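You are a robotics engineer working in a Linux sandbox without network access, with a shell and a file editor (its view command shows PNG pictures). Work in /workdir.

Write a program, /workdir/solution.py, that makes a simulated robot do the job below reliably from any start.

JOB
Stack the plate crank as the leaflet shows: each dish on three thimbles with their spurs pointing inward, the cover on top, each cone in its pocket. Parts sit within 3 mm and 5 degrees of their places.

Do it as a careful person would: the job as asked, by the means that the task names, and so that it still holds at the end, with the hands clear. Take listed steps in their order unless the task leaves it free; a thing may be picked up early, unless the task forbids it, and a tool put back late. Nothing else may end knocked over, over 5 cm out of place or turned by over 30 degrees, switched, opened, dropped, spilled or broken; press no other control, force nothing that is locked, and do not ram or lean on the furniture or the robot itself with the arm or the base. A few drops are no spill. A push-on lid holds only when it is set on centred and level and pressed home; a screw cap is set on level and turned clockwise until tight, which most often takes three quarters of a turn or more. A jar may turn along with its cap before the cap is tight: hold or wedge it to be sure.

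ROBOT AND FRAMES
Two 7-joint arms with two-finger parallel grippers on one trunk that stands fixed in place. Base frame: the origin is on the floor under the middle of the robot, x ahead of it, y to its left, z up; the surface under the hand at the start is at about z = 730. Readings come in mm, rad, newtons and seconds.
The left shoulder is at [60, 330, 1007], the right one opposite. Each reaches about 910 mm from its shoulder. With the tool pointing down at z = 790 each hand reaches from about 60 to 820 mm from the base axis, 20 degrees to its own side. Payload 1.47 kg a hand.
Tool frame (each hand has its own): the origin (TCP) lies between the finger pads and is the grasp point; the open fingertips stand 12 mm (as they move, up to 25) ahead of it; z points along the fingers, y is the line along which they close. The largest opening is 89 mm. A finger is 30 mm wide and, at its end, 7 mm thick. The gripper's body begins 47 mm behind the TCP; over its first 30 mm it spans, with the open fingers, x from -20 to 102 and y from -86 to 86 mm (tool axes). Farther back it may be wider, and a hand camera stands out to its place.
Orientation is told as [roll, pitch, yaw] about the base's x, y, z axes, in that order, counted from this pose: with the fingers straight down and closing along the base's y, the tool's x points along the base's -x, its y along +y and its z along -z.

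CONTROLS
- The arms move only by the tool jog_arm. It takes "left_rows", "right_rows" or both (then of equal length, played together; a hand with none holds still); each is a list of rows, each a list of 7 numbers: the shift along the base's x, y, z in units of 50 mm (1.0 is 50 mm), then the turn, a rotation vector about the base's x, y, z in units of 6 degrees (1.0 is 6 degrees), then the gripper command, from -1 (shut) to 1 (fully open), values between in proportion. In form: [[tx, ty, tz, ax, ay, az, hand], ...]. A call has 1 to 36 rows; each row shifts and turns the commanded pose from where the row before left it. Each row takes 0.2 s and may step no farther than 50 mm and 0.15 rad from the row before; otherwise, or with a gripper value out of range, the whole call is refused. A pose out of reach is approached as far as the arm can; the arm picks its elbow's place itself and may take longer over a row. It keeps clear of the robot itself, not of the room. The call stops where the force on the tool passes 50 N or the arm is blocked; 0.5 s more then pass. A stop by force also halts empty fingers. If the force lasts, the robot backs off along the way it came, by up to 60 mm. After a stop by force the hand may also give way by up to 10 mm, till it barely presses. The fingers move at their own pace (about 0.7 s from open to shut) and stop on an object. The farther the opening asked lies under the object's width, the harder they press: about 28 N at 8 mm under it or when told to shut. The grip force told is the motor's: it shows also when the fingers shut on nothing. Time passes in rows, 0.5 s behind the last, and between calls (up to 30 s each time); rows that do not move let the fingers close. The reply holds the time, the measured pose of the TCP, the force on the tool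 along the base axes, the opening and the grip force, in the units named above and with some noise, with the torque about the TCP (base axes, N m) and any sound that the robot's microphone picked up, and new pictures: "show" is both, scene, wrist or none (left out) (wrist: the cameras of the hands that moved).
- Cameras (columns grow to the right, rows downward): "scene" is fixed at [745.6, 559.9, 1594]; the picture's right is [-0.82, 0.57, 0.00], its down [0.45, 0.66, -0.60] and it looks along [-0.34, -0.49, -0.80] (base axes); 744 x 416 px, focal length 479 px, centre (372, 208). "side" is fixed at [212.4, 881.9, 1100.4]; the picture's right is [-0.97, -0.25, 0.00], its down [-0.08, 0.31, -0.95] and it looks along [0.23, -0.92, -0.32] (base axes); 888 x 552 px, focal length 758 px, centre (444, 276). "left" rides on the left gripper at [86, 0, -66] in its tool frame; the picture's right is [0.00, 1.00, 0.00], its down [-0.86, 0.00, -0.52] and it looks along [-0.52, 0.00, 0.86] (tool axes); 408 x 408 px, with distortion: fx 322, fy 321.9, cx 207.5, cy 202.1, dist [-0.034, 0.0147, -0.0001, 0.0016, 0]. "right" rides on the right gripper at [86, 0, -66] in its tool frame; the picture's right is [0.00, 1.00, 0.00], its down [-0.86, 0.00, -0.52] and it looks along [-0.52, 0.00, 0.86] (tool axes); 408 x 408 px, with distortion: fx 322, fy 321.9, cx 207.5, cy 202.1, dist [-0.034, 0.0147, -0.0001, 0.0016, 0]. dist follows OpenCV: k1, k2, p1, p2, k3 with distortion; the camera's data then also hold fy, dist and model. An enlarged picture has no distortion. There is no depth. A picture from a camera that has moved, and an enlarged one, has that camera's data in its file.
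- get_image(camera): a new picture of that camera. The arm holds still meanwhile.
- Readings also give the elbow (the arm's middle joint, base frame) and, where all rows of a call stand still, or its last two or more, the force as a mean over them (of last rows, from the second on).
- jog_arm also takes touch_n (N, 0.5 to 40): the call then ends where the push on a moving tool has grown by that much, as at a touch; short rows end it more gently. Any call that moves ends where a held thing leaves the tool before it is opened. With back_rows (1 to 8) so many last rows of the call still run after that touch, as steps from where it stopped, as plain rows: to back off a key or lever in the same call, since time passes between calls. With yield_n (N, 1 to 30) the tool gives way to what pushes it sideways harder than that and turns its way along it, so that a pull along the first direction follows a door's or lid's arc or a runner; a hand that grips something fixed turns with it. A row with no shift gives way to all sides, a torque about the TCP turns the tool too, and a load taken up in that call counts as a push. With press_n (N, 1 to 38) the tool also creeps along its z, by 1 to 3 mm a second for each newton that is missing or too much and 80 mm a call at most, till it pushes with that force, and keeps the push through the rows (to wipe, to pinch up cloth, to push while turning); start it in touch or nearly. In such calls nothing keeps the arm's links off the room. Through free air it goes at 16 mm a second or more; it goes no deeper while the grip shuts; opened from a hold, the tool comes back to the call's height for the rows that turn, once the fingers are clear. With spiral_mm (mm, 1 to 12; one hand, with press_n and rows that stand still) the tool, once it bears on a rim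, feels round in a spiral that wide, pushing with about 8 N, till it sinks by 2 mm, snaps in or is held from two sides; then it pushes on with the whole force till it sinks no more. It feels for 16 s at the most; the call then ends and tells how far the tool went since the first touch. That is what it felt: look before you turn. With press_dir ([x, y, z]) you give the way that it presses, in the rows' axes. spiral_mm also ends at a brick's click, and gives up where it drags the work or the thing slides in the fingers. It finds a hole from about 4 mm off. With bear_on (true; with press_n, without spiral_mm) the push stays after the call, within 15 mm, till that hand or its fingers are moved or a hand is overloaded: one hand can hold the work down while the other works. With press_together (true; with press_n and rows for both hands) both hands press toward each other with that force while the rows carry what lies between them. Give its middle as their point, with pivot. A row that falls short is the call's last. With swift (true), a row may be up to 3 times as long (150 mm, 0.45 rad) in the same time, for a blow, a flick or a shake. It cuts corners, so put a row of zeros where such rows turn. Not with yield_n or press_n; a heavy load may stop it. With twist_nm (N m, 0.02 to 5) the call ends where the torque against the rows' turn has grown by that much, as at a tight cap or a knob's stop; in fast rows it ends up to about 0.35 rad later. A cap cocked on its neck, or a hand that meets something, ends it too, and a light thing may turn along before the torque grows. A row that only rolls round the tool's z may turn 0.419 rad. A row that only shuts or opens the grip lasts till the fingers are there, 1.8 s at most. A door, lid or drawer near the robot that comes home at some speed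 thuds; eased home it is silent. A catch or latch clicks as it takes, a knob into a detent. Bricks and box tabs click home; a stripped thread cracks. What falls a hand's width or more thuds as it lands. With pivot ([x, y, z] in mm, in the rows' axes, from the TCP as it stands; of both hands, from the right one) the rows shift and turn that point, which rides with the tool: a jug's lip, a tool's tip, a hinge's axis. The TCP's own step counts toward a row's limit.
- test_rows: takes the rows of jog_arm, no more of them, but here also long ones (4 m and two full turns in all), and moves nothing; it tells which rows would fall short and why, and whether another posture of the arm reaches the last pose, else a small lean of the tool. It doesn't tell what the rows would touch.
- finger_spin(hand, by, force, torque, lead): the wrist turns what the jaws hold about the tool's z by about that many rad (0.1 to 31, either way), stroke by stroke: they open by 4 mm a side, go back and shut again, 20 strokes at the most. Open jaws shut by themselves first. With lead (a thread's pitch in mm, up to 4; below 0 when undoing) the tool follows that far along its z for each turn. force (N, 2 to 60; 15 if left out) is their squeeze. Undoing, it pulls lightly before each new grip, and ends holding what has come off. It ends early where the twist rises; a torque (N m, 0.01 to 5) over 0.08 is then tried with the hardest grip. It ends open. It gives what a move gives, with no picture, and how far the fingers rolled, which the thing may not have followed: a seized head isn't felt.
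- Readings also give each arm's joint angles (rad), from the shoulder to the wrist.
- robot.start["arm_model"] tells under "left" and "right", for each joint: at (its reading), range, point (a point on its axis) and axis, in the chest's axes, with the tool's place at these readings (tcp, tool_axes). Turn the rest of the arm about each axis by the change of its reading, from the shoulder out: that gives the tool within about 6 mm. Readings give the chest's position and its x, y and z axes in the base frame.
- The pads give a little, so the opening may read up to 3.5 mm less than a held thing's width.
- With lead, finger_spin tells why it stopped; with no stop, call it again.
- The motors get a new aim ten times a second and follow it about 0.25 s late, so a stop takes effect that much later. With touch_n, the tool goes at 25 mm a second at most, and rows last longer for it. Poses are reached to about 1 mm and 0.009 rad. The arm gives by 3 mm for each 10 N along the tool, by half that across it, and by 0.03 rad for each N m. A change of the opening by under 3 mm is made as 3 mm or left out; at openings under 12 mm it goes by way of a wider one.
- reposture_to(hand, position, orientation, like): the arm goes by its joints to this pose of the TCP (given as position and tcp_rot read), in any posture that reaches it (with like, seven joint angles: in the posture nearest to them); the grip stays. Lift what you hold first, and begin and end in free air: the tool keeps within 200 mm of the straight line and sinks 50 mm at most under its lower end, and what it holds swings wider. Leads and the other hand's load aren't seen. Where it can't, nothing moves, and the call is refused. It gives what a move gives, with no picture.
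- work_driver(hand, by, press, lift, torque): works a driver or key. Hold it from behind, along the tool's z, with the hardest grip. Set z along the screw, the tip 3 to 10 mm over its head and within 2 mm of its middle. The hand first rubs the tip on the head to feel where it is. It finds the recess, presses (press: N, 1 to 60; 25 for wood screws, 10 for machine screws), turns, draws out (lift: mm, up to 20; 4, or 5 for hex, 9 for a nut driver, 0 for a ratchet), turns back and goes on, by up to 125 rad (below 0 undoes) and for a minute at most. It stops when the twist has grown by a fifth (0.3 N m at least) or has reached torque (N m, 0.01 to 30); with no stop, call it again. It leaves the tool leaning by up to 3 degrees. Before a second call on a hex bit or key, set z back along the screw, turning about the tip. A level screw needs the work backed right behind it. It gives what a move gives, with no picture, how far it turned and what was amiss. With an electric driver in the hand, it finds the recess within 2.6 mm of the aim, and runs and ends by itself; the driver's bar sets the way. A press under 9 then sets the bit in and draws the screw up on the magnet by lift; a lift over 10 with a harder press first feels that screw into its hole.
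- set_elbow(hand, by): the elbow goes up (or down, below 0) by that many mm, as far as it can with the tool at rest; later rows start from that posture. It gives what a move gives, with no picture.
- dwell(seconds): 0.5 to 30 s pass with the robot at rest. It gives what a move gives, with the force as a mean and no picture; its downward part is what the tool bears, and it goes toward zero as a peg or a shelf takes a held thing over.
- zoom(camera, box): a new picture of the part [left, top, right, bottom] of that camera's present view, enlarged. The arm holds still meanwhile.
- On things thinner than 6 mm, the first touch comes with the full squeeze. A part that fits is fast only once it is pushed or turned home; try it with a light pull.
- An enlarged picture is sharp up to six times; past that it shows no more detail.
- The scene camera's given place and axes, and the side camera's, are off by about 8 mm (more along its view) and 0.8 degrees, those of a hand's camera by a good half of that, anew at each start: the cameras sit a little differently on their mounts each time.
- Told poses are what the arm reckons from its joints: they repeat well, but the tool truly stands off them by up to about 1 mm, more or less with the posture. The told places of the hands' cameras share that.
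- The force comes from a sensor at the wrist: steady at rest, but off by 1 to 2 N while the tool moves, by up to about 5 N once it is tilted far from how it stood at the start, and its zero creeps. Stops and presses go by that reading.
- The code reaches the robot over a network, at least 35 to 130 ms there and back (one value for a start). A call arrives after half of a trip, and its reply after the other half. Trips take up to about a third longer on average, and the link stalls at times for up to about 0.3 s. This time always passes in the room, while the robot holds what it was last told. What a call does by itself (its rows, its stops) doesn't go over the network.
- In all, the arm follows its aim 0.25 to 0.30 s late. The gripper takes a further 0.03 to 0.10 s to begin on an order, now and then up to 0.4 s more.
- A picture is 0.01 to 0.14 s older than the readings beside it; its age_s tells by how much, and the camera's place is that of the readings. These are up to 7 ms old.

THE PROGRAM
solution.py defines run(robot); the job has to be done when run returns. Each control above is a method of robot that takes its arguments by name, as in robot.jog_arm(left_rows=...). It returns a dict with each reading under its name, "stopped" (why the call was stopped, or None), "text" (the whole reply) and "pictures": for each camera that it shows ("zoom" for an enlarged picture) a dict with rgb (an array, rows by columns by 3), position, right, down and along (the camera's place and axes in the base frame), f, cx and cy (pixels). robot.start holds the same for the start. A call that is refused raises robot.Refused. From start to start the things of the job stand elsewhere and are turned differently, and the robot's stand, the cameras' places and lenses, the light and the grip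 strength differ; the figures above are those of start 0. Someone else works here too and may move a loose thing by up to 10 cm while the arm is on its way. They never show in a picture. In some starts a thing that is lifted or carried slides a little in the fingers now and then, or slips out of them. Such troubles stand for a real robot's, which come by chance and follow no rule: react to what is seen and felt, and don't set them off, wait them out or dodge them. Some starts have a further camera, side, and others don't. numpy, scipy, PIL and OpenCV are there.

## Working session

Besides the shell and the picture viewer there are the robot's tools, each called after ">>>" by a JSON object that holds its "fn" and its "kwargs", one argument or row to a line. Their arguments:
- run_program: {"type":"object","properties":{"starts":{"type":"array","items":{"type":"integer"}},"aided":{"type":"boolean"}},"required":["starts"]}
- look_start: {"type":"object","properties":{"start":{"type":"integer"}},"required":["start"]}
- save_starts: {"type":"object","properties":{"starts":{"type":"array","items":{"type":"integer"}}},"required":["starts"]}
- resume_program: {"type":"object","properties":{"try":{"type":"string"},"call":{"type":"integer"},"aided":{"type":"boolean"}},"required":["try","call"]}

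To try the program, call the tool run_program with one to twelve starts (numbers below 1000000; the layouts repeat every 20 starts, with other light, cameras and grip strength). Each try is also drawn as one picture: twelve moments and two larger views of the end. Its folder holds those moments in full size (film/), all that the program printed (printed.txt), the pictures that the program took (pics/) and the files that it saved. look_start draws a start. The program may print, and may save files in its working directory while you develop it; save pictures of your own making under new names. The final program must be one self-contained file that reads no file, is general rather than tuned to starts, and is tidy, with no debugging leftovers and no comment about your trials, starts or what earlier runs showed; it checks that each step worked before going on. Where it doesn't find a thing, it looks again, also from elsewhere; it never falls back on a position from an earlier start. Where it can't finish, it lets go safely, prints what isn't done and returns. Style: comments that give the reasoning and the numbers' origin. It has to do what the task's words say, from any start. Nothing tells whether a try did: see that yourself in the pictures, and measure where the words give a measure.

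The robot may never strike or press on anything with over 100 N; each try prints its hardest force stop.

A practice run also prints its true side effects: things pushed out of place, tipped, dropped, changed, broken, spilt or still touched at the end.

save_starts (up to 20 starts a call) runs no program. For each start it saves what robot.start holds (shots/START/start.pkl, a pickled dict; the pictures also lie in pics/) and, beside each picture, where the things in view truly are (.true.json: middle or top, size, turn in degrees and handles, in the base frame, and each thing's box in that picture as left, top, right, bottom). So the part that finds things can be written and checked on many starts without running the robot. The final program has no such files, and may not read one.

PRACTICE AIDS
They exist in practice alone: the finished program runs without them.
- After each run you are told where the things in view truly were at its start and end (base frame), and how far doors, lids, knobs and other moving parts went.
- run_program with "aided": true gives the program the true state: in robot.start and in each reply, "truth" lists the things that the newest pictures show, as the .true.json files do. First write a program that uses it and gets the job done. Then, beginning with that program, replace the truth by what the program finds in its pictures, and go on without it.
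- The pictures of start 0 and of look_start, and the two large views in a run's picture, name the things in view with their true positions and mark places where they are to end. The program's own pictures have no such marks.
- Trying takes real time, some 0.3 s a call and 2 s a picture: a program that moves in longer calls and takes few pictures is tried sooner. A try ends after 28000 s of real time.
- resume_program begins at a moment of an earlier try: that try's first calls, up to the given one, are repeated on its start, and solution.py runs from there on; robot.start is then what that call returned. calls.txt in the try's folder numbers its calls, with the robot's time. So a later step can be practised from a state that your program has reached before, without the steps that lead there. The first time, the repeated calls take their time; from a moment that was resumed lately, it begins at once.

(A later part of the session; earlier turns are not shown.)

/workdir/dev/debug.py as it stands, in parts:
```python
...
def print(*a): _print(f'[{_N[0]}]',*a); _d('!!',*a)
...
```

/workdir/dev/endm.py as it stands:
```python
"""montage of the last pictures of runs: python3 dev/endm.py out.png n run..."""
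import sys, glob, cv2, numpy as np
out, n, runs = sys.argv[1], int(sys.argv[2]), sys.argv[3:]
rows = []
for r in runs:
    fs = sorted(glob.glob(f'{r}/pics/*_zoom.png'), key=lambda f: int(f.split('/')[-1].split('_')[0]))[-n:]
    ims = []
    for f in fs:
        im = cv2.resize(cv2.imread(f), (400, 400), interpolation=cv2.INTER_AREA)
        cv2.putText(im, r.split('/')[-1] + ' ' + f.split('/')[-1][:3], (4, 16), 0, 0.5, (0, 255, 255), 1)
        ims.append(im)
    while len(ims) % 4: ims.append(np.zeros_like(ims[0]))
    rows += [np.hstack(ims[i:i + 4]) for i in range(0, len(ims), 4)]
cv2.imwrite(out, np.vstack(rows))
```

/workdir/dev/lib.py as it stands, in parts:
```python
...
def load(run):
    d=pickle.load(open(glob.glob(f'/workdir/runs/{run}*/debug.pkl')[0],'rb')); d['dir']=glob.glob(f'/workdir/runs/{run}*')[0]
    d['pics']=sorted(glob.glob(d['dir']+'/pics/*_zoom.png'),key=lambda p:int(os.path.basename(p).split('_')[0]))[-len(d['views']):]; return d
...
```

```bash
cd /workdir && cat > /tmp/arms.py <<'E'
import pickle,sys,numpy as np
for d in sys.argv[1:]:
    A=np.array(pickle.load(open(d+'/debug.pkl','rb'))['arms'],float)
    L=A[:,2:15];R=A[:,15:28]
    print(d,'n set_elbow',int(A[:,1].sum()),'R elbow y min %.0f'%R[:,4].min(),'x min %.0f'%R[:,3].min(),'z min %.0f'%R[:,5].min(),'| L elbow y max %.0f'%L[:,4].max(),'x min %.0f'%L[:,3].min(),'z min %.0f'%L[:,5].min(), 'R j1',R[:,6].min().round(),R[:,6].max().round(),'L j1',L[:,6].min().round(),L[:,6].max().round())
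E
python3 /tmp/arms.py runs/043_*; grep -h STOP runs/043_*/debug.txt | head; python3 dev/endm.py pics/a.png 3 runs/043_start116 runs/043_start118 runs/043_start121 runs/043_start124; grep -n "\[5[2-9][0-9] \|\[6[0-9][0-9] " runs/043_start116/debug.txt | cut -c1-200 | head -150
```

```text
runs/043_start116 n set_elbow 20 R elbow y min -446 x min -211 z min 1112 | L elbow y max 428 x min -193 z min 1139 R j1 -51.0 59.0 L j1 -41.0 69.0
runs/043_start118 n set_elbow 23 R elbow y min -459 x min -210 z min 1077 | L elbow y max 432 x min -206 z min 1138 R j1 -43.0 62.0 L j1 -43.0 75.0
runs/043_start121 n set_elbow 22 R elbow y min -462 x min -205 z min 1102 | L elbow y max 452 x min -196 z min 1143 R j1 -51.0 56.0 L j1 -56.0 75.0
runs/043_start124 n set_elbow 16 R elbow y min -450 x min -210 z min 1108 | L elbow y max 443 x min -205 z min 1140 R j1 -53.0 83.0 L j1 -37.0 65.0
runs/043_start125 n set_elbow 33 R elbow y min -549 x min -223 z min 1034 | L elbow y max 454 x min -206 z min 1139 R j1 -34.0 99.0 L j1 -16.0 104.0
runs/043_start126 n set_elbow 19 R elbow y min -436 x min -210 z min 1115 | L elbow y max 494 x min -208 z min 1100 R j1 -48.0 48.0 L j1 -17.0 87.0
runs/043_start127 n set_elbow 25 R elbow y min -495 x min -208 z min 1116 | L elbow y max 454 x min -207 z min 1137 R j1 -49.0 54.0 L j1 -17.0 61.0
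runs/043_start129 n set_elbow 16 R elbow y min -474 x min -210 z min 1096 | L elbow y max 500 x min -206 z min 1138 R j1 -48.0 81.0 L j1 -14.0 76.0
runs/043_start130 n set_elbow 18 R elbow y min -514 x min -211 z min 1080 | L elbow y max 502 x min -187 z min 1138 R j1 -33.0 83.0 L j1 -40.0 69.0
runs/043_start131 n set_elbow 13 R elbow y min -464 x min -208 z min 1100 | L elbow y max 442 x min -204 z min 1126 R j1 -39.0 83.0 L j1 -26.0 72.0
runs/043_start132 n set_elbow 30 R elbow y min -515 x min -209 z min 1036 | L elbow y max 494 x min -208 z min 1136 R j1 -51.0 73.0 L j1 -18.0 100.0
runs/043_start133 n set_elbow 27 R elbow y min -546 x min -219 z min 1037 | L elbow y max 470 x min -208 z min 1136 R j1 -56.0 77.0 L j1 -16.0 96.0
[29 47s] STOP stopped in row 10 (right hand): the force on the tool changed by as much as was asked; the commanded pose now lies on the row's line, as far along as the tool got [([385.7, 12.5, 782.3], 0.0)]
[72 112s] STOP stopped in row 10 (left hand): the force on the tool changed by as much as was asked; the commanded pose now lies on the row's line, as far along as the tool got [([376.8, 10.2, 782.2], 0.0)]
[101 178s] STOP stopped in row 12 (left hand): the force on the tool changed by as much as was asked; the commanded pose now lies on the row's line, as far along as the tool got [([373.6, 68.1, 795.5], 21.6)]
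[120 207s] STOP stopped in row 12 (left hand): the force on the tool changed by as much as was asked; the commanded pose now lies on the row's line, as far along as the tool got [([330.7, -22.6, 796.0], 21.6)]
[138 234s] STOP stopped in row 12 (left hand): the force on the tool changed by as much as was asked; the commanded pose now lies on the row's line, as far along as the tool got [([431.7, -14.1, 794.8], 22.0)]
[186 310s] STOP stopped in row 12 (right hand): the force on the tool changed by as much as was asked; the commanded pose now lies on the row's line, as far along as the tool got [([374.3, 68.4, 830.5], 21.6)]
[207 339s] STOP stopped in row 12 (right hand): the force on the tool changed by as much as was asked; the commanded pose now lies on the row's line, as far along as the tool got [([330.3, -22.8, 825.2], 21.6)]
[225 368s] STOP stopped in row 12 (right hand): the force on the tool changed by as much as was asked; the commanded pose now lies on the row's line, as far along as the tool got [([430.7, -14.7, 825.0], 22.0)]
[266 429s] STOP stopped in row 12 (right hand): the force on the tool changed by as much as was asked; the commanded pose now lies on the row's line, as far along as the tool got [([374.6, 68.5, 854.6], 22.0)]
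[286 461s] STOP stopped in row 12 (right hand): the force on the tool changed by as much as was asked; the commanded pose now lies on the row's line, as far along as the tool got [([331.3, -22.4, 854.5], 22.0)]
399:[520 831s]   fingers 31 32.0 [ 0.2 -0.3  0.2]
400:[522 833s]   measure_stack v87 base q0.69 L749 (378.0,10.7,742.2) y33.7 t0.0 d(0.4,0.7,0.2|-0.0,0.0,-0.1)
401:[522 833s]   measure_stack v87 base q0.69 L752 (378.0,10.7,742.3) y33.7 t0.0 d(0.5,0.7,0.3|-0.0,0.0,-0.1)
402:[522 833s]   measure_stack v87 base q0.69 L752 (378.0,10.8,742.3) y33.7 t0.0 d(0.0,0.0,0.1|-0.0,0.0,-0.0)
403:[522 833s]   misfit v87 orange cone q0.76 (472.9,21.6,758.5) y33.5 t0.5 d(-0.3,0.4,0.2|0.4,-0.3,-0.2) n1
404:[523 833s] plan yellow cone (502.9,-295.1,741.9) y-38.2 t0.1 right cost 6.3 to (448.2,57.3,758.0) y33.8 t0.0 L8/8 w21 az16 lean-8 at[17.  2. 34.] tw -25/5 0.9s
405:[528 842s]   sight v88 yellow cone q0.87 (500.2,-294.9,742.1) y-35.8 t0.1 d(-2.7,0.2,0.1|0.1,-0.0,2.3) n18
406:[530 847s]   feel False d(0.4,0.4,0.3|-0.2,0.1,0.2) [ 0.2 -0.2  0.3] 32.0
407:[531 848s]   fingers 0 21.2 [ 0.4 -0.1  0.3]
408:[538 859s]   measure_held v89 yellow cone q0.53 (448.1,57.6,803.3) y33.7 t0.4 d(0.3,0.4,-0.4|0.1,0.3,-0.0) n1
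409:[538 859s]   measure_held v89 yellow cone q0.50 (447.7,57.2,803.6) y33.9 t1.6 d(-0.3,0.4,-0.6|0.2,-1.6,-0.2) n27
410:[538 859s]   measure_stack v89 base q0.54 L1746 (377.7,10.3,742.6) y33.8 t0.0 d(0.2,0.3,0.6|-0.0,0.0,0.0)
411:[538 859s]   measure_stack v89 base q0.54 L1754 (377.7,10.2,742.5) y33.8 t0.0 d(0.2,0.2,0.5|0.0,0.0,0.0)
412:[538 859s]   measure_stack v89 base q0.54 L1744 (377.8,10.3,742.6) y33.8 t0.0 d(0.0,0.0,0.1|-0.0,0.0,-0.0)
413:[539 861s]   fingers 0 20.9 [0.3 0.  0. ]
414:[540 863s]   feel False d(0.0,-0.4,-0.5|-0.3,-0.0,-0.1) [ 0.5 -0.2  0.1] 20.9
415:[541 865s] STOP stopped in row 8 (right hand): the force on the tool changed by as much as was asked; the commanded pose now lies on the row's line, as far along as the tool got [([460.8, 69.1, 79
416:[541 865s]   feel True d(0.3,-0.1,6.5|-0.3,0.0,-0.2) [ 0.  -0.1  0.3] 20.9
417:[542 867s]   press [0. 0. 0.] [460.9  69.3 796.6] [-1.4 -1.7  5.7] 20.9
418:[543 868s]   press [-0.5 -0.5  0. ] [460.8  69.3 796.6] [-0.4 -0.9  5.1] 20.9
419:[544 870s]   press [-0.4 -0.6  0. ] [460.5  69.1 796.6] [0.8 0.  4.5] 20.9
420:[545 871s]   press [0.4 0.  0. ] [460.5  68.9 796.5] [-0.8 -0.1  4.9] 20.9
421:[546 872s]   press [-0.7 -0.1  0. ] [460.   68.7 796.7] [0.7 0.1 4.3] 20.9
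422:[547 874s]   press [0.3 0.1 0. ] [460.   68.8 796.6] [-0.3 -1.   5. ] 20.9
423:[547 874s]   eased yellow cone d(-0.5,-0.4,3.9|-0.2,-0.1,-0.1)
424:[547 874s] !! The yellow cone stopped 3.9 mm above its seat; aiming again.
425:[549 875s]   measure_held v90 yellow cone q0.49 (448.5,58.2,800.5) y34.2 t1.0 d(2.1,0.2,-0.5|0.3,-0.7,-0.2) n1
426:[549 875s]   measure_held v90 yellow cone q0.50 (448.5,58.7,801.4) y34.5 t2.1 d(2.4,-0.1,-1.4|0.1,2.1,-0.4) n27
427:[549 875s]   measure_stack v90 base q0.53 L1732 (377.4,10.2,742.2) y33.8 t0.0 d(-0.1,0.2,0.2|0.0,0.0,-0.0)
428:[549 875s]   measure_stack v90 base q0.54 L1736 (377.4,10.2,742.1) y33.8 t0.0 d(-0.1,0.2,0.1|0.0,0.0,-0.0)
429:[549 875s]   measure_stack v90 base q0.53 L1732 (377.4,10.2,742.2) y33.8 t0.0 d(0.0,0.0,0.1|0.0,0.0,-0.0)
430:[550 877s]   fingers 0 20.9 [ 0.2 -0.4  0. ]
431:[551 879s]   feel False d(0.8,-0.2,-0.8|-0.1,-0.2,-0.0) [ 0.4 -0.1  0.1] 20.9
432:[552 881s] STOP stopped in row 8 (right hand): the force on the tool changed by as much as was asked; the commanded pose now lies on the row's line, as far along as the tool got [([459.3, 67.4, 79
433:[552 881s]   feel True d(1.0,0.1,6.8|-0.1,-0.2,-0.0) [0.1 0.  0.3] 20.9
434:[553 883s]   press [0. 0. 0.] [459.4  67.6 796.5] [-1.5 -1.7  5.5] 20.9
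435:[554 884s]   press [-0.6 -0.4  0. ] [459.4  67.6 796.5] [-0.4 -0.8  5. ] 20.9
436:[555 886s]   press [-0.4 -0.3  0. ] [459.   67.4 796.5] [0.7 0.  4.6] 20.9
437:[556 887s]   press [0.3 0.3 0. ] [458.9  67.4 796.4] [-0.5 -0.8  5.1] 20.9
438:[557 889s]   press [-0.5 -0.3  0. ] [458.8  67.4 796.4] [-0.3 -0.8  5.1] 20.9
439:[558 890s]   press [-0.4 -0.3  0. ] [457.9  67.  796.2] [ 0.2 -0.5  4.7] 20.9
440:[558 890s]   eased yellow cone d(-0.4,-0.3,3.9|-0.1,-0.3,0.0)
441:[558 890s] !! The yellow cone stopped 3.9 mm above its seat; aiming again.
442:[560 891s]   measure_held v91 yellow cone q0.53 (447.2,57.3,801.5) y33.9 t0.7 d(-0.2,-0.2,-0.9|-0.0,0.8,-0.1) n1
443:[560 891s]   measure_held v91 yellow cone q0.49 (452.2,62.4,802.8) y33.8 t3.9 d(6.7,0.3,-3.2|-0.2,4.1,0.1) n27
444:[560 891s]   measure_stack v91 base q0.54 L1701 (377.7,10.5,742.7) y33.9 t0.0 d(0.2,0.4,0.7|0.0,0.0,0.1)
445:[560 891s]   measure_stack v91 base q0.54 L1703 (377.7,10.4,742.6) y33.9 t0.0 d(0.2,0.4,0.6|0.0,0.0,0.1)
446:[560 891s]   measure_stack v91 base q0.54 L1707 (377.7,10.4,742.7) y33.9 t0.0 d(0.0,0.1,0.1|0.0,0.0,-0.0)
447:[561 893s]   fingers 0 20.9 [ 0.3 -0.3 -0.1]
448:[562 895s]   feel False d(0.1,-0.3,-0.9|-0.1,-0.1,-0.0) [ 0.4 -0.2  0.1] 20.9
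449:[563 897s] STOP stopped in row 7 (right hand): the force on the tool changed by as much as was asked; the commanded pose now lies on the row's line, as far along as the tool got [([459.1, 68.0, 79
450:[563 897s]   feel True d(0.1,0.1,7.4|-0.1,0.0,-0.0) [0.3 0.  0.6] 20.9
451:[564 898s]   press [0. 0. 0.] [459.2  68.2 796.4] [-1.5 -1.8  5.9] 20.9
452:[565 900s]   press [-0.5 -0.4  0. ] [459.2  68.1 796.4] [-0.5  0.2  4.6] 20.9
453:[566 902s]   press [-0.6  0.4  0. ] [459.1  68.1 796.4] [-0.1 -0.9  5. ] 20.9
454:[567 903s]   press [-0.3 -0.4  0. ] [458.6  67.5 796.2] [0.7 0.2 4.5] 20.9
455:[568 904s]   press [0.3 0.4 0. ] [458.5  67.5 796.2] [-0.1 -0.7  4.8] 20.9
456:[569 906s]   press [-0.3 -0.3  0. ] [458.5  67.5 796.1] [-0.2 -0.6  4.9] 20.9
457:[569 906s]   eased yellow cone d(-0.5,-0.4,4.5|-0.1,-0.1,-0.0)
458:[569 906s] !! The yellow cone stopped 4.5 mm above its seat; aiming again.
459:[569 906s] !! Trying again: the yellow cone won't go home.
460:[570 907s]   fingers 0 20.9 [-0.4 -0.9  4.9]
461:[574 915s]   feel False d(-0.3,-0.7,-0.1|0.0,-0.2,-0.0) [ 0.3 -0.1  0.3] 20.9
462:[575 917s]   feel False d(0.1,-0.7,1.2|0.0,-0.2,-0.0) [ 0.2 -0.3  0.1] 20.9
463:[576 918s]   fingers 31 31.7 [ 0.2 -0.2  0.2]
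464:[585 927s]   measure_stack v92 base q0.49 L9080 (378.6,10.3,741.6) y34.0 t0.1 d(1.1,0.2,-0.4|0.1,0.0,0.2)
465:[585 927s]   measure_stack v92 base q0.49 L9080 (378.6,10.2,741.6) y34.0 t0.1 d(1.1,0.2,-0.4|0.1,0.0,0.2)
466:[585 927s]   measure_stack v92 base q0.50 L9080 (378.6,10.4,741.6) y34.0 t0.2 d(-0.0,0.1,0.0|0.1,0.0,-0.0)
467:[585 927s]   misfit v92 cover q0.54 (378.7,9.9,877.3) y-86.1 t1.1 d(0.1,-0.1,-0.3|0.8,-0.6,-0.2) n1
468:[585 927s] stock 0s purple cone [ 556. -192.  742.], yellow cone [336. 197. 742.]
469:[586 927s] plan yellow cone (335.6,196.6,742.0) y-30.0 t0.0 right cost 9.1 to (448.2,57.3,758.0) y33.8 t0.0 L22/22 w21 az-16 lean-22 at[ 9. -0. 36.] tw -108/-27 1.8s
470:[589 936s]   sight v95 yellow cone q0.84 (343.4,194.3,741.9) y-32.0 t0.1 d(7.8,-2.3,-0.1|-0.1,0.1,-2.0) n18
471:[590 936s] plan yellow cone (343.4,194.3,741.9) y-32.0 t0.1 right cost 8.8 to (448.2,57.3,758.0) y33.8 t0.0 L22/22 w21 az-16 lean-22 at[ 9. -0. 36.] tw -109/-27 1.9s
472:[594 942s]   sight v96 yellow cone q0.83 (343.4,194.1,742.1) y-31.5 t0.1 d(0.0,-0.2,0.1|-0.0,0.0,0.5) n18
473:[596 947s]   feel False d(0.4,-0.1,0.1|-0.1,0.1,0.2) [ 0.5 -0.3  0.3] 31.7
474:[597 948s]   fingers 0 20.9 [ 0.7 -0.5  0.9]
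475:[602 955s]   measure_held v97 yellow cone q0.64 (449.1,56.4,803.7) y33.7 t1.2 d(0.2,0.8,-0.7|-0.4,1.2,0.2) n1
476:[602 955s]   measure_held v97 yellow cone q0.61 (449.0,56.4,803.7) y33.2 t0.8 d(0.1,0.8,-0.7|-0.2,0.8,0.6) n27
477:[602 955s]   measure_stack v97 base q0.49 L2097 (377.0,10.7,743.0) y33.6 t0.0 d(-0.5,0.7,1.0|0.0,-0.0,-0.2)
478:[602 955s]   measure_stack v97 base q0.49 L2104 (377.0,10.7,742.9) y33.6 t0.0 d(-0.5,0.7,0.9|0.0,-0.0,-0.2)
479:[602 955s]   measure_stack v97 base q0.49 L2098 (377.0,10.7,743.0) y33.6 t0.0 d(0.0,0.0,0.1|0.0,-0.0,-0.0)
480:[603 957s]   fingers 0 20.9 [ 0.2 -0.1  0. ]
481:[604 959s]   feel False d(0.0,-0.2,0.0|-0.0,0.1,0.0) [ 0.2 -0.1  0. ] 20.9
482:[605 962s] STOP stopped in row 10 (right hand): the force on the tool changed by as much as was asked; the commanded pose now lies on the row's line, as far along as the tool got [([456.0, 63.8, 7
483:[605 962s]   feel True d(-0.4,0.2,2.4|-0.0,0.1,0.0) [ 0.  -0.1  0.4] 20.9
484:[605 962s]   eased yellow cone d(-0.4,0.2,-0.1|-0.0,0.1,0.0)
485:[606 963s]   fingers 31 31.7 [ 0.2 -0.2  0.2]
486:[608 964s]   measure_stack v98 base q0.54 L1458 (377.0,10.7,742.6) y33.8 t0.0 d(-0.6,0.6,0.6|0.0,-0.0,0.0)
487:[608 964s]   measure_stack v98 base q0.54 L1455 (377.0,10.8,742.7) y33.7 t0.0 d(-0.6,0.8,0.7|0.0,-0.0,-0.1)
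488:[608 964s]   measure_stack v98 base q0.54 L1457 (377.0,10.7,742.7) y33.8 t0.0 d(0.1,-0.0,0.1|-0.0,-0.0,0.0)
489:[608 964s]   misfit v98 yellow cone q0.69 (446.4,57.7,759.1) y32.9 t1.0 d(-1.2,-0.2,0.5|0.2,-1.0,-1.0) n1
490:[609 964s] plan purple cone (556.0,-191.8,742.2) y-122.0 t0.1 right cost 6.0 to (423.7,93.9,758.0) y33.8 t0.0 L8/8 w21 az16 lean-8 at[17.  2. 34.] tw -120/1 1.1s
491:[614 974s]   sight v99 purple cone q0.85 (557.2,-188.4,742.2) y-119.1 t0.0 d(1.2,3.3,0.2|0.0,0.0,2.9) n18
492:[616 979s]   feel False d(0.1,-0.2,0.1|-0.1,0.1,-0.2) [0.6 0.  0.6] 31.7
493:[617 980s]   fingers 0 20.9 [ 0.5 -0.3  0.4]
494:[623 990s]   measure_held v100 purple cone q0.68 (423.5,91.7,802.9) y33.5 t0.1 d(-1.1,0.7,0.2|-0.2,0.1,0.2) n1
495:[623 990s]   measure_held v100 purple cone q0.67 (423.3,91.5,802.5) y33.2 t0.8 d(-1.4,0.7,0.6|-0.2,0.8,0.5) n27
496:[623 990s]   measure_stack v100 base q0.53 L1476 (377.0,9.8,742.4) y33.9 t0.0 d(-0.6,-0.2,0.4|-0.0,0.0,0.0)
497:[623 990s]   measure_stack v100 base q0.53 L1481 (377.0,9.6,742.2) y33.9 t0.0 d(-0.6,-0.4,0.2|-0.0,0.0,0.1)
498:[623 990s]   measure_stack v100 base q0.53 L1476 (377.0,9.7,742.4) y33.9 t0.0 d(0.0,0.1,0.2|-0.0,0.0,-0.0)
499:[624 992s]   fingers 0 20.9 [0.2 0.  0.2]
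500:[625 994s]   feel False d(-0.1,0.2,-0.1|0.0,-0.1,0.3) [ 0.4 -0.1  0.2] 20.9
501:[626 997s] STOP stopped in row 9 (right hand): the force on the tool changed by as much as was asked; the commanded pose now lies on the row's line, as far along as the tool got [([435.6, 106.3, 7
502:[626 997s]   feel True d(-0.5,-0.3,5.8|0.0,-0.1,0.2) [ 0.1 -0.1  0.1] 20.9
503:[627 998s]   press [0. 0. 0.] [435.9 106.4 792.3] [-1.7 -2.3  5.7] 20.9
504:[627 998s]   eased purple cone d(-0.2,-0.2,-0.5|-0.0,-0.0,0.3)
505:[628 1000s]   fingers 31 32.0 [ 0.1 -0.1  0.3]
506:[630 1001s]   measure_stack v101 base q0.63 L969 (377.4,9.9,742.5) y33.9 t0.0 d(-0.1,-0.2,0.5|0.0,-0.0,0.1)
507:[630 1001s]   measure_stack v101 base q0.63 L971 (377.5,9.8,742.5) y33.9 t0.0 d(-0.1,-0.2,0.5|0.0,-0.0,0.1)
508:[630 1001s]   measure_stack v101 base q0.63 L969 (377.5,9.9,742.6) y33.9 t0.0 d(0.0,0.1,0.1|0.0,-0.0,-0.0)
509:[630 1001s]   misfit v101 purple cone q0.72 (423.4,94.4,758.9) y33.7 t0.4 d(-0.0,0.6,0.3|0.4,0.1,-0.2) n1
510:[637 1009s]   measure_stack v102 base q0.43 L9536 (379.2,10.0,741.8) y34.0 t0.1 d(1.6,0.0,-0.2|0.1,0.1,0.2)
511:[637 1009s]   measure_stack v102 base q0.43 L9546 (379.0,10.0,741.6) y34.0 t0.1 d(1.5,0.0,-0.4|0.1,0.1,0.2)
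512:[637 1009s]   measure_stack v102 base q0.43 L9563 (379.1,10.1,741.8) y34.0 t0.2 d(0.1,0.1,0.2|0.1,0.1,-0.0)
513:[637 1009s]   misfit v102 cover q0.46 (379.6,9.7,877.5) y-86.3 t1.4 d(0.2,-0.0,-0.3|1.2,-0.7,-0.3) n1
514:[637 1009s] stock 0s 
515:[637 1009s] !! The crank is stacked.
```

View /workdir/pics/a.png

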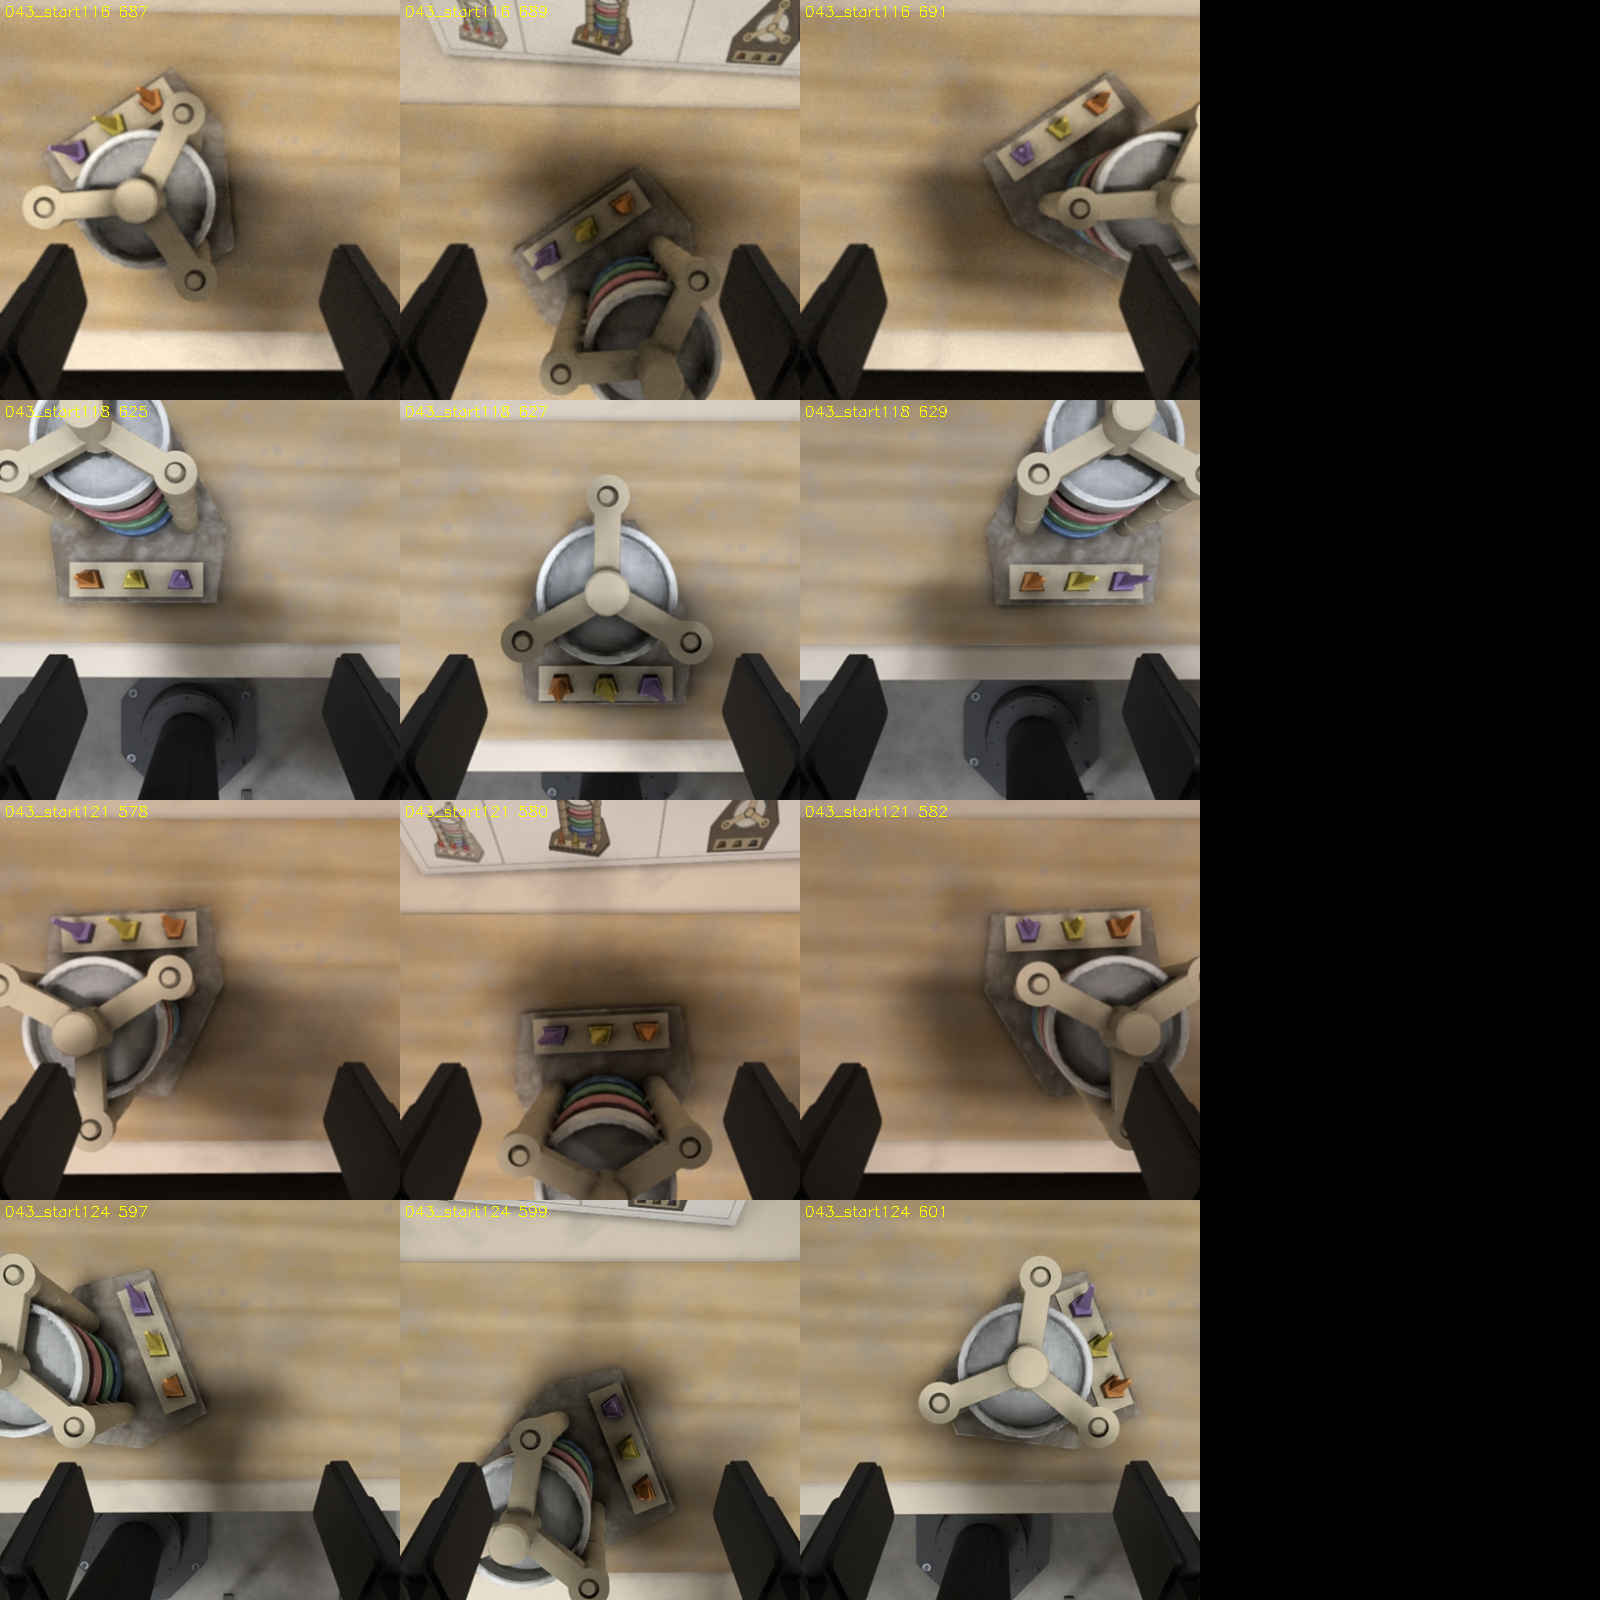

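```bash
cd /workdir && cat > /tmp/arms2.py <<'E'
import pickle,sys,numpy as np
np.set_printoptions(linewidth=200,suppress=True)
for d in sys.argv[1:]:
    A=np.array(pickle.load(open(d+'/debug.pkl','rb'))['arms'],float)
    R=A[:,15:28]
    for k in np.where(R[:,4]<-500)[0]:
        print(d,k)
        for j in range(k-2,k+2): print('  ',A[j,:2],R[j].round())
E
python3 /tmp/arms2.py runs/043_start125 runs/043_start133 runs/043_start132; grep -n "\[1[4-8][0-9] " runs/043_start130/debug.txt | cut -c1-220 | head -60
```

```text
runs/043_start125 113
   [143.   0.] [ 287. -165.  970. -159. -439. 1176.   31.  -65.   21.  170.   -3.   50.   46.]
   [145.   1.] [ 287. -165.  969. -106. -491. 1194.   45.  -61.    6.  169.  -22.   53.   61.]
   [146.   0.] [ 242. -156.  969. -103. -520. 1168.   52.  -67.   13.  170.  -16.   61.   65.]
   [148.   1.] [ 242. -156.  969.  -78. -534. 1174.   58.  -66.    8.  169.  -22.   63.   70.]
runs/043_start125 114
   [145.   1.] [ 287. -165.  969. -106. -491. 1194.   45.  -61.    6.  169.  -22.   53.   61.]
   [146.   0.] [ 242. -156.  969. -103. -520. 1168.   52.  -67.   13.  170.  -16.   61.   65.]
   [148.   1.] [ 242. -156.  969.  -78. -534. 1174.   58.  -66.    8.  169.  -22.   63.   70.]
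   [149.   0.] [ 342.  -86.  969.  -22. -409. 1282.   46.  -33.    5.  154.  -32.   43.   72.]
runs/043_start125 448
   [556.   0.] [ 286. -129.  970.  -57. -436. 1260.   45.  -42.   10.  156.  -17.   59. -103.]
   [557.   0.] [ 242. -156.  969. -220. -398. 1080.   21.  -83.   41.  169.   26.   64.   31.]
   [559.   1.] [ 242. -157.  969.  -53. -549. 1175.   63.  -66.    3.  169.  -28.   65.   74.]
   [560.   0.] [ 343.  -85.  969.   -4. -423. 1282.   54.  -32.   -3.  154.  -37.   45.   76.]
runs/043_start125 452
   [562.   0.] [ 242.  -15.  970.    7. -408. 1289.   63.  -28.   12.  149.  -30.   54.   91.]
   [564.   0.] [ 242.  -16.  999.    3. -417. 1286.   63.  -30.   12.  145.  -28.   58.   87.]
   [565.   0.] [ 278. -167.  999.  -43. -523. 1209.   60.  -57.   -8.  158.  -26.   68.   65.]
   [566.   0.] [ 314. -319.  999.  -95. -527. 1167.   46.  -66.  -29.  155.  -32.   80.   52.]
runs/043_start125 453
   [564.   0.] [ 242.  -16.  999.    3. -417. 1286.   63.  -30.   12.  145.  -28.   58.   87.]
   [565.   0.] [ 278. -167.  999.  -43. -523. 1209.   60.  -57.   -8.  158.  -26.   68.   65.]
   [566.   0.] [ 314. -319.  999.  -95. -527. 1167.   46.  -66.  -29.  155.  -32.   80.   52.]
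   [567.   1.] [ 314. -318.  999. -143. -419. 1206.   21.  -58.  -13.  156.  -14.   71.   34.]
runs/043_start133 448
   [550.   0.] [ 290. -179.  969.  -59. -491. 1228.   53.  -52.   -3.  161.  -27.   64. -102.]
   [551.   0.] [ 242. -205.  970. -219. -430. 1037.   25.  -93.   30.  175.   16.   70.   29.]
   [553.   1.] [ 242. -205.  970. -127. -546. 1091.   51.  -84.    9.  175.  -17.   70.   56.]
   [554.   0.] [ 341. -135.  969.  -71. -425. 1257.   38.  -43.    6.  161.  -26.   41.   61.]
runs/043_start133 453
   [558.   0.] [ 242.  -65. 1000.  -67. -445. 1250.   49.  -44.   21.  154.  -16.   56.   73.]
   [559.   1.] [ 242.  -64. 1000.  -47. -454. 1256.   54.  -43.   17.  153.  -21.   58.   77.]
   [560.   0.] [ 278. -200.  999.  -92. -516. 1183.   50.  -64.   -5.  162.  -21.   69.   58.]
   [561.   0.] [ 314. -336. 1000. -120. -497. 1175.   37.  -65.  -26.  155.  -28.   78.   47.]
runs/043_start132 0
   [553.   1.] [ 318. -347.  999. -151. -365. 1214.    7.  -56.   -9.  156.   -8.   69.   24.]
   [554.   0.] [ 350. -471. 1000.  -58. -356. 1279.    2.  -33.  -23.  139.  -13.   73.   12.]
   [1. 0.] [ 385. -256. 1056.   44. -505. 1247.   73.  -43.  -42.  127.  -27.   88. -139.]
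   [2. 0.] [ 385. -256. 1056.   44. -505. 1247.   73.  -43.  -42.  127.  -27.   88. -139.]
runs/043_start132 1
   [554.   0.] [ 350. -471. 1000.  -58. -356. 1279.    2.  -33.  -23.  139.  -13.   73.   12.]
   [1. 0.] [ 385. -256. 1056.   44. -505. 1247.   73.  -43.  -42.  127.  -27.   88. -139.]
   [2. 0.] [ 385. -256. 1056.   44. -505. 1247.   73.  -43.  -42.  127.  -27.   88. -139.]
   [3. 0.] [ 385. -256. 1056.   44. -505. 1247.   73.  -43.  -42.  127.  -27.   88. -139.]
runs/043_start132 2
   [1. 0.] [ 385. -256. 1056.   44. -505. 1247.   73.  -43.  -42.  127.  -27.   88. -139.]
   [2. 0.] [ 385. -256. 1056.   44. -505. 1247.   73.  -43.  -42.  127.  -27.   88. -139.]
   [3. 0.] [ 385. -256. 1056.   44. -505. 1247.   73.  -43.  -42.  127.  -27.   88. -139.]
   [4. 0.] [ 385. -256. 1056.   44. -505. 1247.   73.  -43.  -42.  127.  -27.   88. -139.]
runs/043_start132 3
   [2. 0.] [ 385. -256. 1056.   44. -505. 1247.   73.  -43.  -42.  127.  -27.   88. -139.]
   [3. 0.] [ 385. -256. 1056.   44. -505. 1247.   73.  -43.  -42.  127.  -27.   88. -139.]
   [4. 0.] [ 385. -256. 1056.   44. -505. 1247.   73.  -43.  -42.  127.  -27.   88. -139.]
   [5. 1.] [ 385. -256. 1055.   -8. -420. 1282.   43.  -31.  -23.  129.  -12.   81. -155.]
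runs/043_start132 442
   [540.   0.] [ 375. -208.  970.  -72. -332. 1274.    4.  -36.    6.  153.   29.   55.  103.]
   [541.   0.] [ 255. -242.  969. -195. -481. 1036.   33.  -94.   11.  178.   -6.   70.   35.]
   [543.   1.] [ 255. -242.  970. -179. -504. 1042.   37.  -93.    7.  178.  -12.   71.   40.]
   [544.   0.] [ 356. -173.  970. -109. -403. 1241.   26.  -48.   10.  165.  -16.   38.   45.]
runs/043_start132 448
   [549.   0.] [ 255. -102. 1000. -118. -447. 1215.   39.  -55.   24.  159.   -7.   55.   60.]
   [550.   1.] [ 255. -102.  999.  -67. -479. 1232.   53.  -51.   13.  158.  -20.   58.   71.]
   [551.   0.] [ 286. -225.  998. -107. -515. 1170.   46.  -67.   -8.  163.  -22.   70.   56.]
   [552.   0.] [ 318. -347. 1000. -123. -491. 1178.   36.  -64.  -28.  154.  -29.   77.   45.]
65:[140 236s] STOP stopped in row 12 (right hand): the force on the tool changed by as much as was asked; the commanded pose now lies on the row's line, as far along as the tool got [([353.1, 10.0, 795.5], 22.1)]
66:[140 236s]   feel True d(0.2,-0.2,2.7|-0.0,-0.0,-0.0) [ 0.4  0.5 -0.3] 22.1
67:[140 236s]   eased thimble d(0.2,-0.2,0.2|-0.0,-0.0,-0.0)
68:[141 237s]   fingers 32 32.8 [ 0.4  0.5 -0.1]
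69:[143 238s]   measure_stack v27 base q0.83 L344 (381.2,-40.3,741.8) y179.4 t0.0 d(0.0,0.2,-0.2|-0.0,-0.0,0.0)
70:[143 238s]   measure_stack v27 base q0.82 L344 (381.2,-40.3,741.7) y179.4 t0.0 d(-0.0,0.2,-0.3|-0.0,-0.0,0.0)
71:[143 238s]   measure_stack v27 base q0.82 L344 (381.1,-40.2,741.6) y179.4 t0.0 d(-0.1,0.1,-0.2|-0.0,-0.0,0.1)
72:[143 238s]   misfit v27 thimble q0.67 (352.3,10.4,757.9) y-60.7 t0.1 d(-0.4,0.2,0.1|0.1,0.1,-0.1) n1
73:[144 238s] plan blue dish (267.3,302.8,742.1) y-0.0 t0.1 right cost 1.0 to (381.2,-40.6,767.0) y59.4 t0.0 L0/0 w8 az-90 lean0 at[41.  0. 32.] tw 77/-74 0.2s
74:[151 249s]   sight v28 blue dish q0.93 (266.2,302.1,741.9) y-120.0 t0.2 d(-1.1,-0.7,-0.1|-0.0,-0.2,0.0) n1
75:[153 253s]   feel False d(-0.2,0.1,-0.1|-0.1,-0.0,-0.1) [0.4 0.5 0.1] 24.8
76:[154 254s]   fingers 0 0.0 [ 0.4  0.7 -0.1]
77:[155 256s]   fingers 24 23.9 [0.6 0.3 0.1]
78:[155 256s] !! Trying again: the jaws closed to 0 mm on the blue dish.
79:[165 268s]   measure_stack v29 base q0.71 L6432 (381.3,-41.0,742.2) y179.3 t0.0 d(0.2,-0.4,0.2|-0.0,-0.0,-0.1)
80:[165 268s]   measure_stack v29 base q0.71 L6432 (381.3,-41.0,742.2) y179.3 t0.0 d(0.2,-0.4,0.2|-0.0,-0.0,-0.1)
81:[165 268s]   measure_stack v29 base q0.71 L6432 (381.3,-41.0,742.2) y179.3 t0.0 d(0.0,-0.0,0.0|-0.0,-0.0,-0.0)
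82:[165 268s]   misfit v29 thimble q0.66 (352.2,-90.9,758.1) y59.3 t0.5 d(0.5,-0.1,-0.1|-0.2,-0.4,0.0) n24
83:[165 268s]   misfit v29 thimble q0.64 (439.6,-41.9,758.1) y179.5 t0.0 d(0.3,-0.2,-0.1|0.0,-0.0,0.2) n24
84:[165 268s]   misfit v29 thimble q0.61 (353.1,9.9,757.8) y-60.7 t0.7 d(0.1,0.2,-0.4|-0.1,-0.7,0.1) n24
85:[165 268s] stock 0s blue dish [266. 302. 742.], pink dish [293. 151. 741.], green dish [418. 149. 741.], white dish [421. 373. 741.], cover [606. 280. 737.] t7, purple cone [534. -80. 742.], yellow cone [ 360. -438.  
86:[166 268s] plan blue dish (266.2,302.1,741.9) y-120.0 t0.2 right cost 1.0 to (381.2,-40.6,767.0) y-60.6 t0.0 L0/0 w8 az90 lean0 at[41.  0. 32.] tw -71/-7 0.2s
87:[170 278s]   sight v32 blue dish q0.07 (262.3,309.0,742.0) y-90.0 t0.1 d(-3.9,6.9,-0.0|-0.0,-0.1,0.0) n1
88:[177 285s]   propped v33 dish q0.95 (326.0,282.6,742.4) y0.1 t0.8 d(1.2,-1.4,-7.6|-0.7,-0.4,0.1) n7
89:[177 285s] stock 1s pink dish [293. 151. 741.], green dish [418. 149. 741.], white dish [421. 373. 741.], cover [606. 280. 737.] t7, purple cone [534. -80. 742.], yellow cone [ 360. -438.  742.], orange cone [ 320. -4
90:[177 285s] !! Trying again: the blue dish isn't where it was seen.
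91:[185 295s]   measure_stack v36 base q0.70 L6567 (381.3,-40.7,742.5) y179.4 t0.0 d(0.1,-0.1,0.5|-0.0,0.0,0.0)
92:[185 295s]   measure_stack v36 base q0.70 L6567 (381.3,-40.7,742.5) y179.4 t0.0 d(0.1,-0.1,0.5|-0.0,0.0,0.0)
93:[185 295s]   measure_stack v36 base q0.70 L6566 (381.3,-40.7,742.5) y179.4 t0.0 d(-0.0,-0.0,0.0|0.0,0.0,-0.0)
94:[185 295s]   misfit v36 thimble q0.64 (352.2,-90.5,758.4) y59.5 t0.7 d(0.5,0.1,-0.1|-0.3,-0.6,0.1) n24
95:[185 295s]   misfit v36 thimble q0.65 (439.5,-41.6,758.6) y179.8 t0.3 d(0.3,-0.3,0.1|-0.2,-0.3,0.5) n24
96:[185 295s]   misfit v36 thimble q0.59 (352.7,10.2,758.4) y-60.5 t0.7 d(-0.1,0.4,-0.1|0.3,-0.7,0.1) n24
97:[185 295s] stock 0s pink dish [293. 151. 741.], green dish [418. 149. 741.], white dish [421. 373. 741.], cover [606. 280. 737.] t7, purple cone [534. -80. 742.], yellow cone [ 360. -438.  742.], orange cone [ 320. -4
98:[186 295s] plan blue dish (325.9,282.7,742.4) y0.0 t0.1 right cost 1.0 to (381.2,-40.6,767.0) y-60.6 t0.0 L0/0 w8 az90 lean0 at[41.  0. 32.] tw -81/-7 0.2s
```

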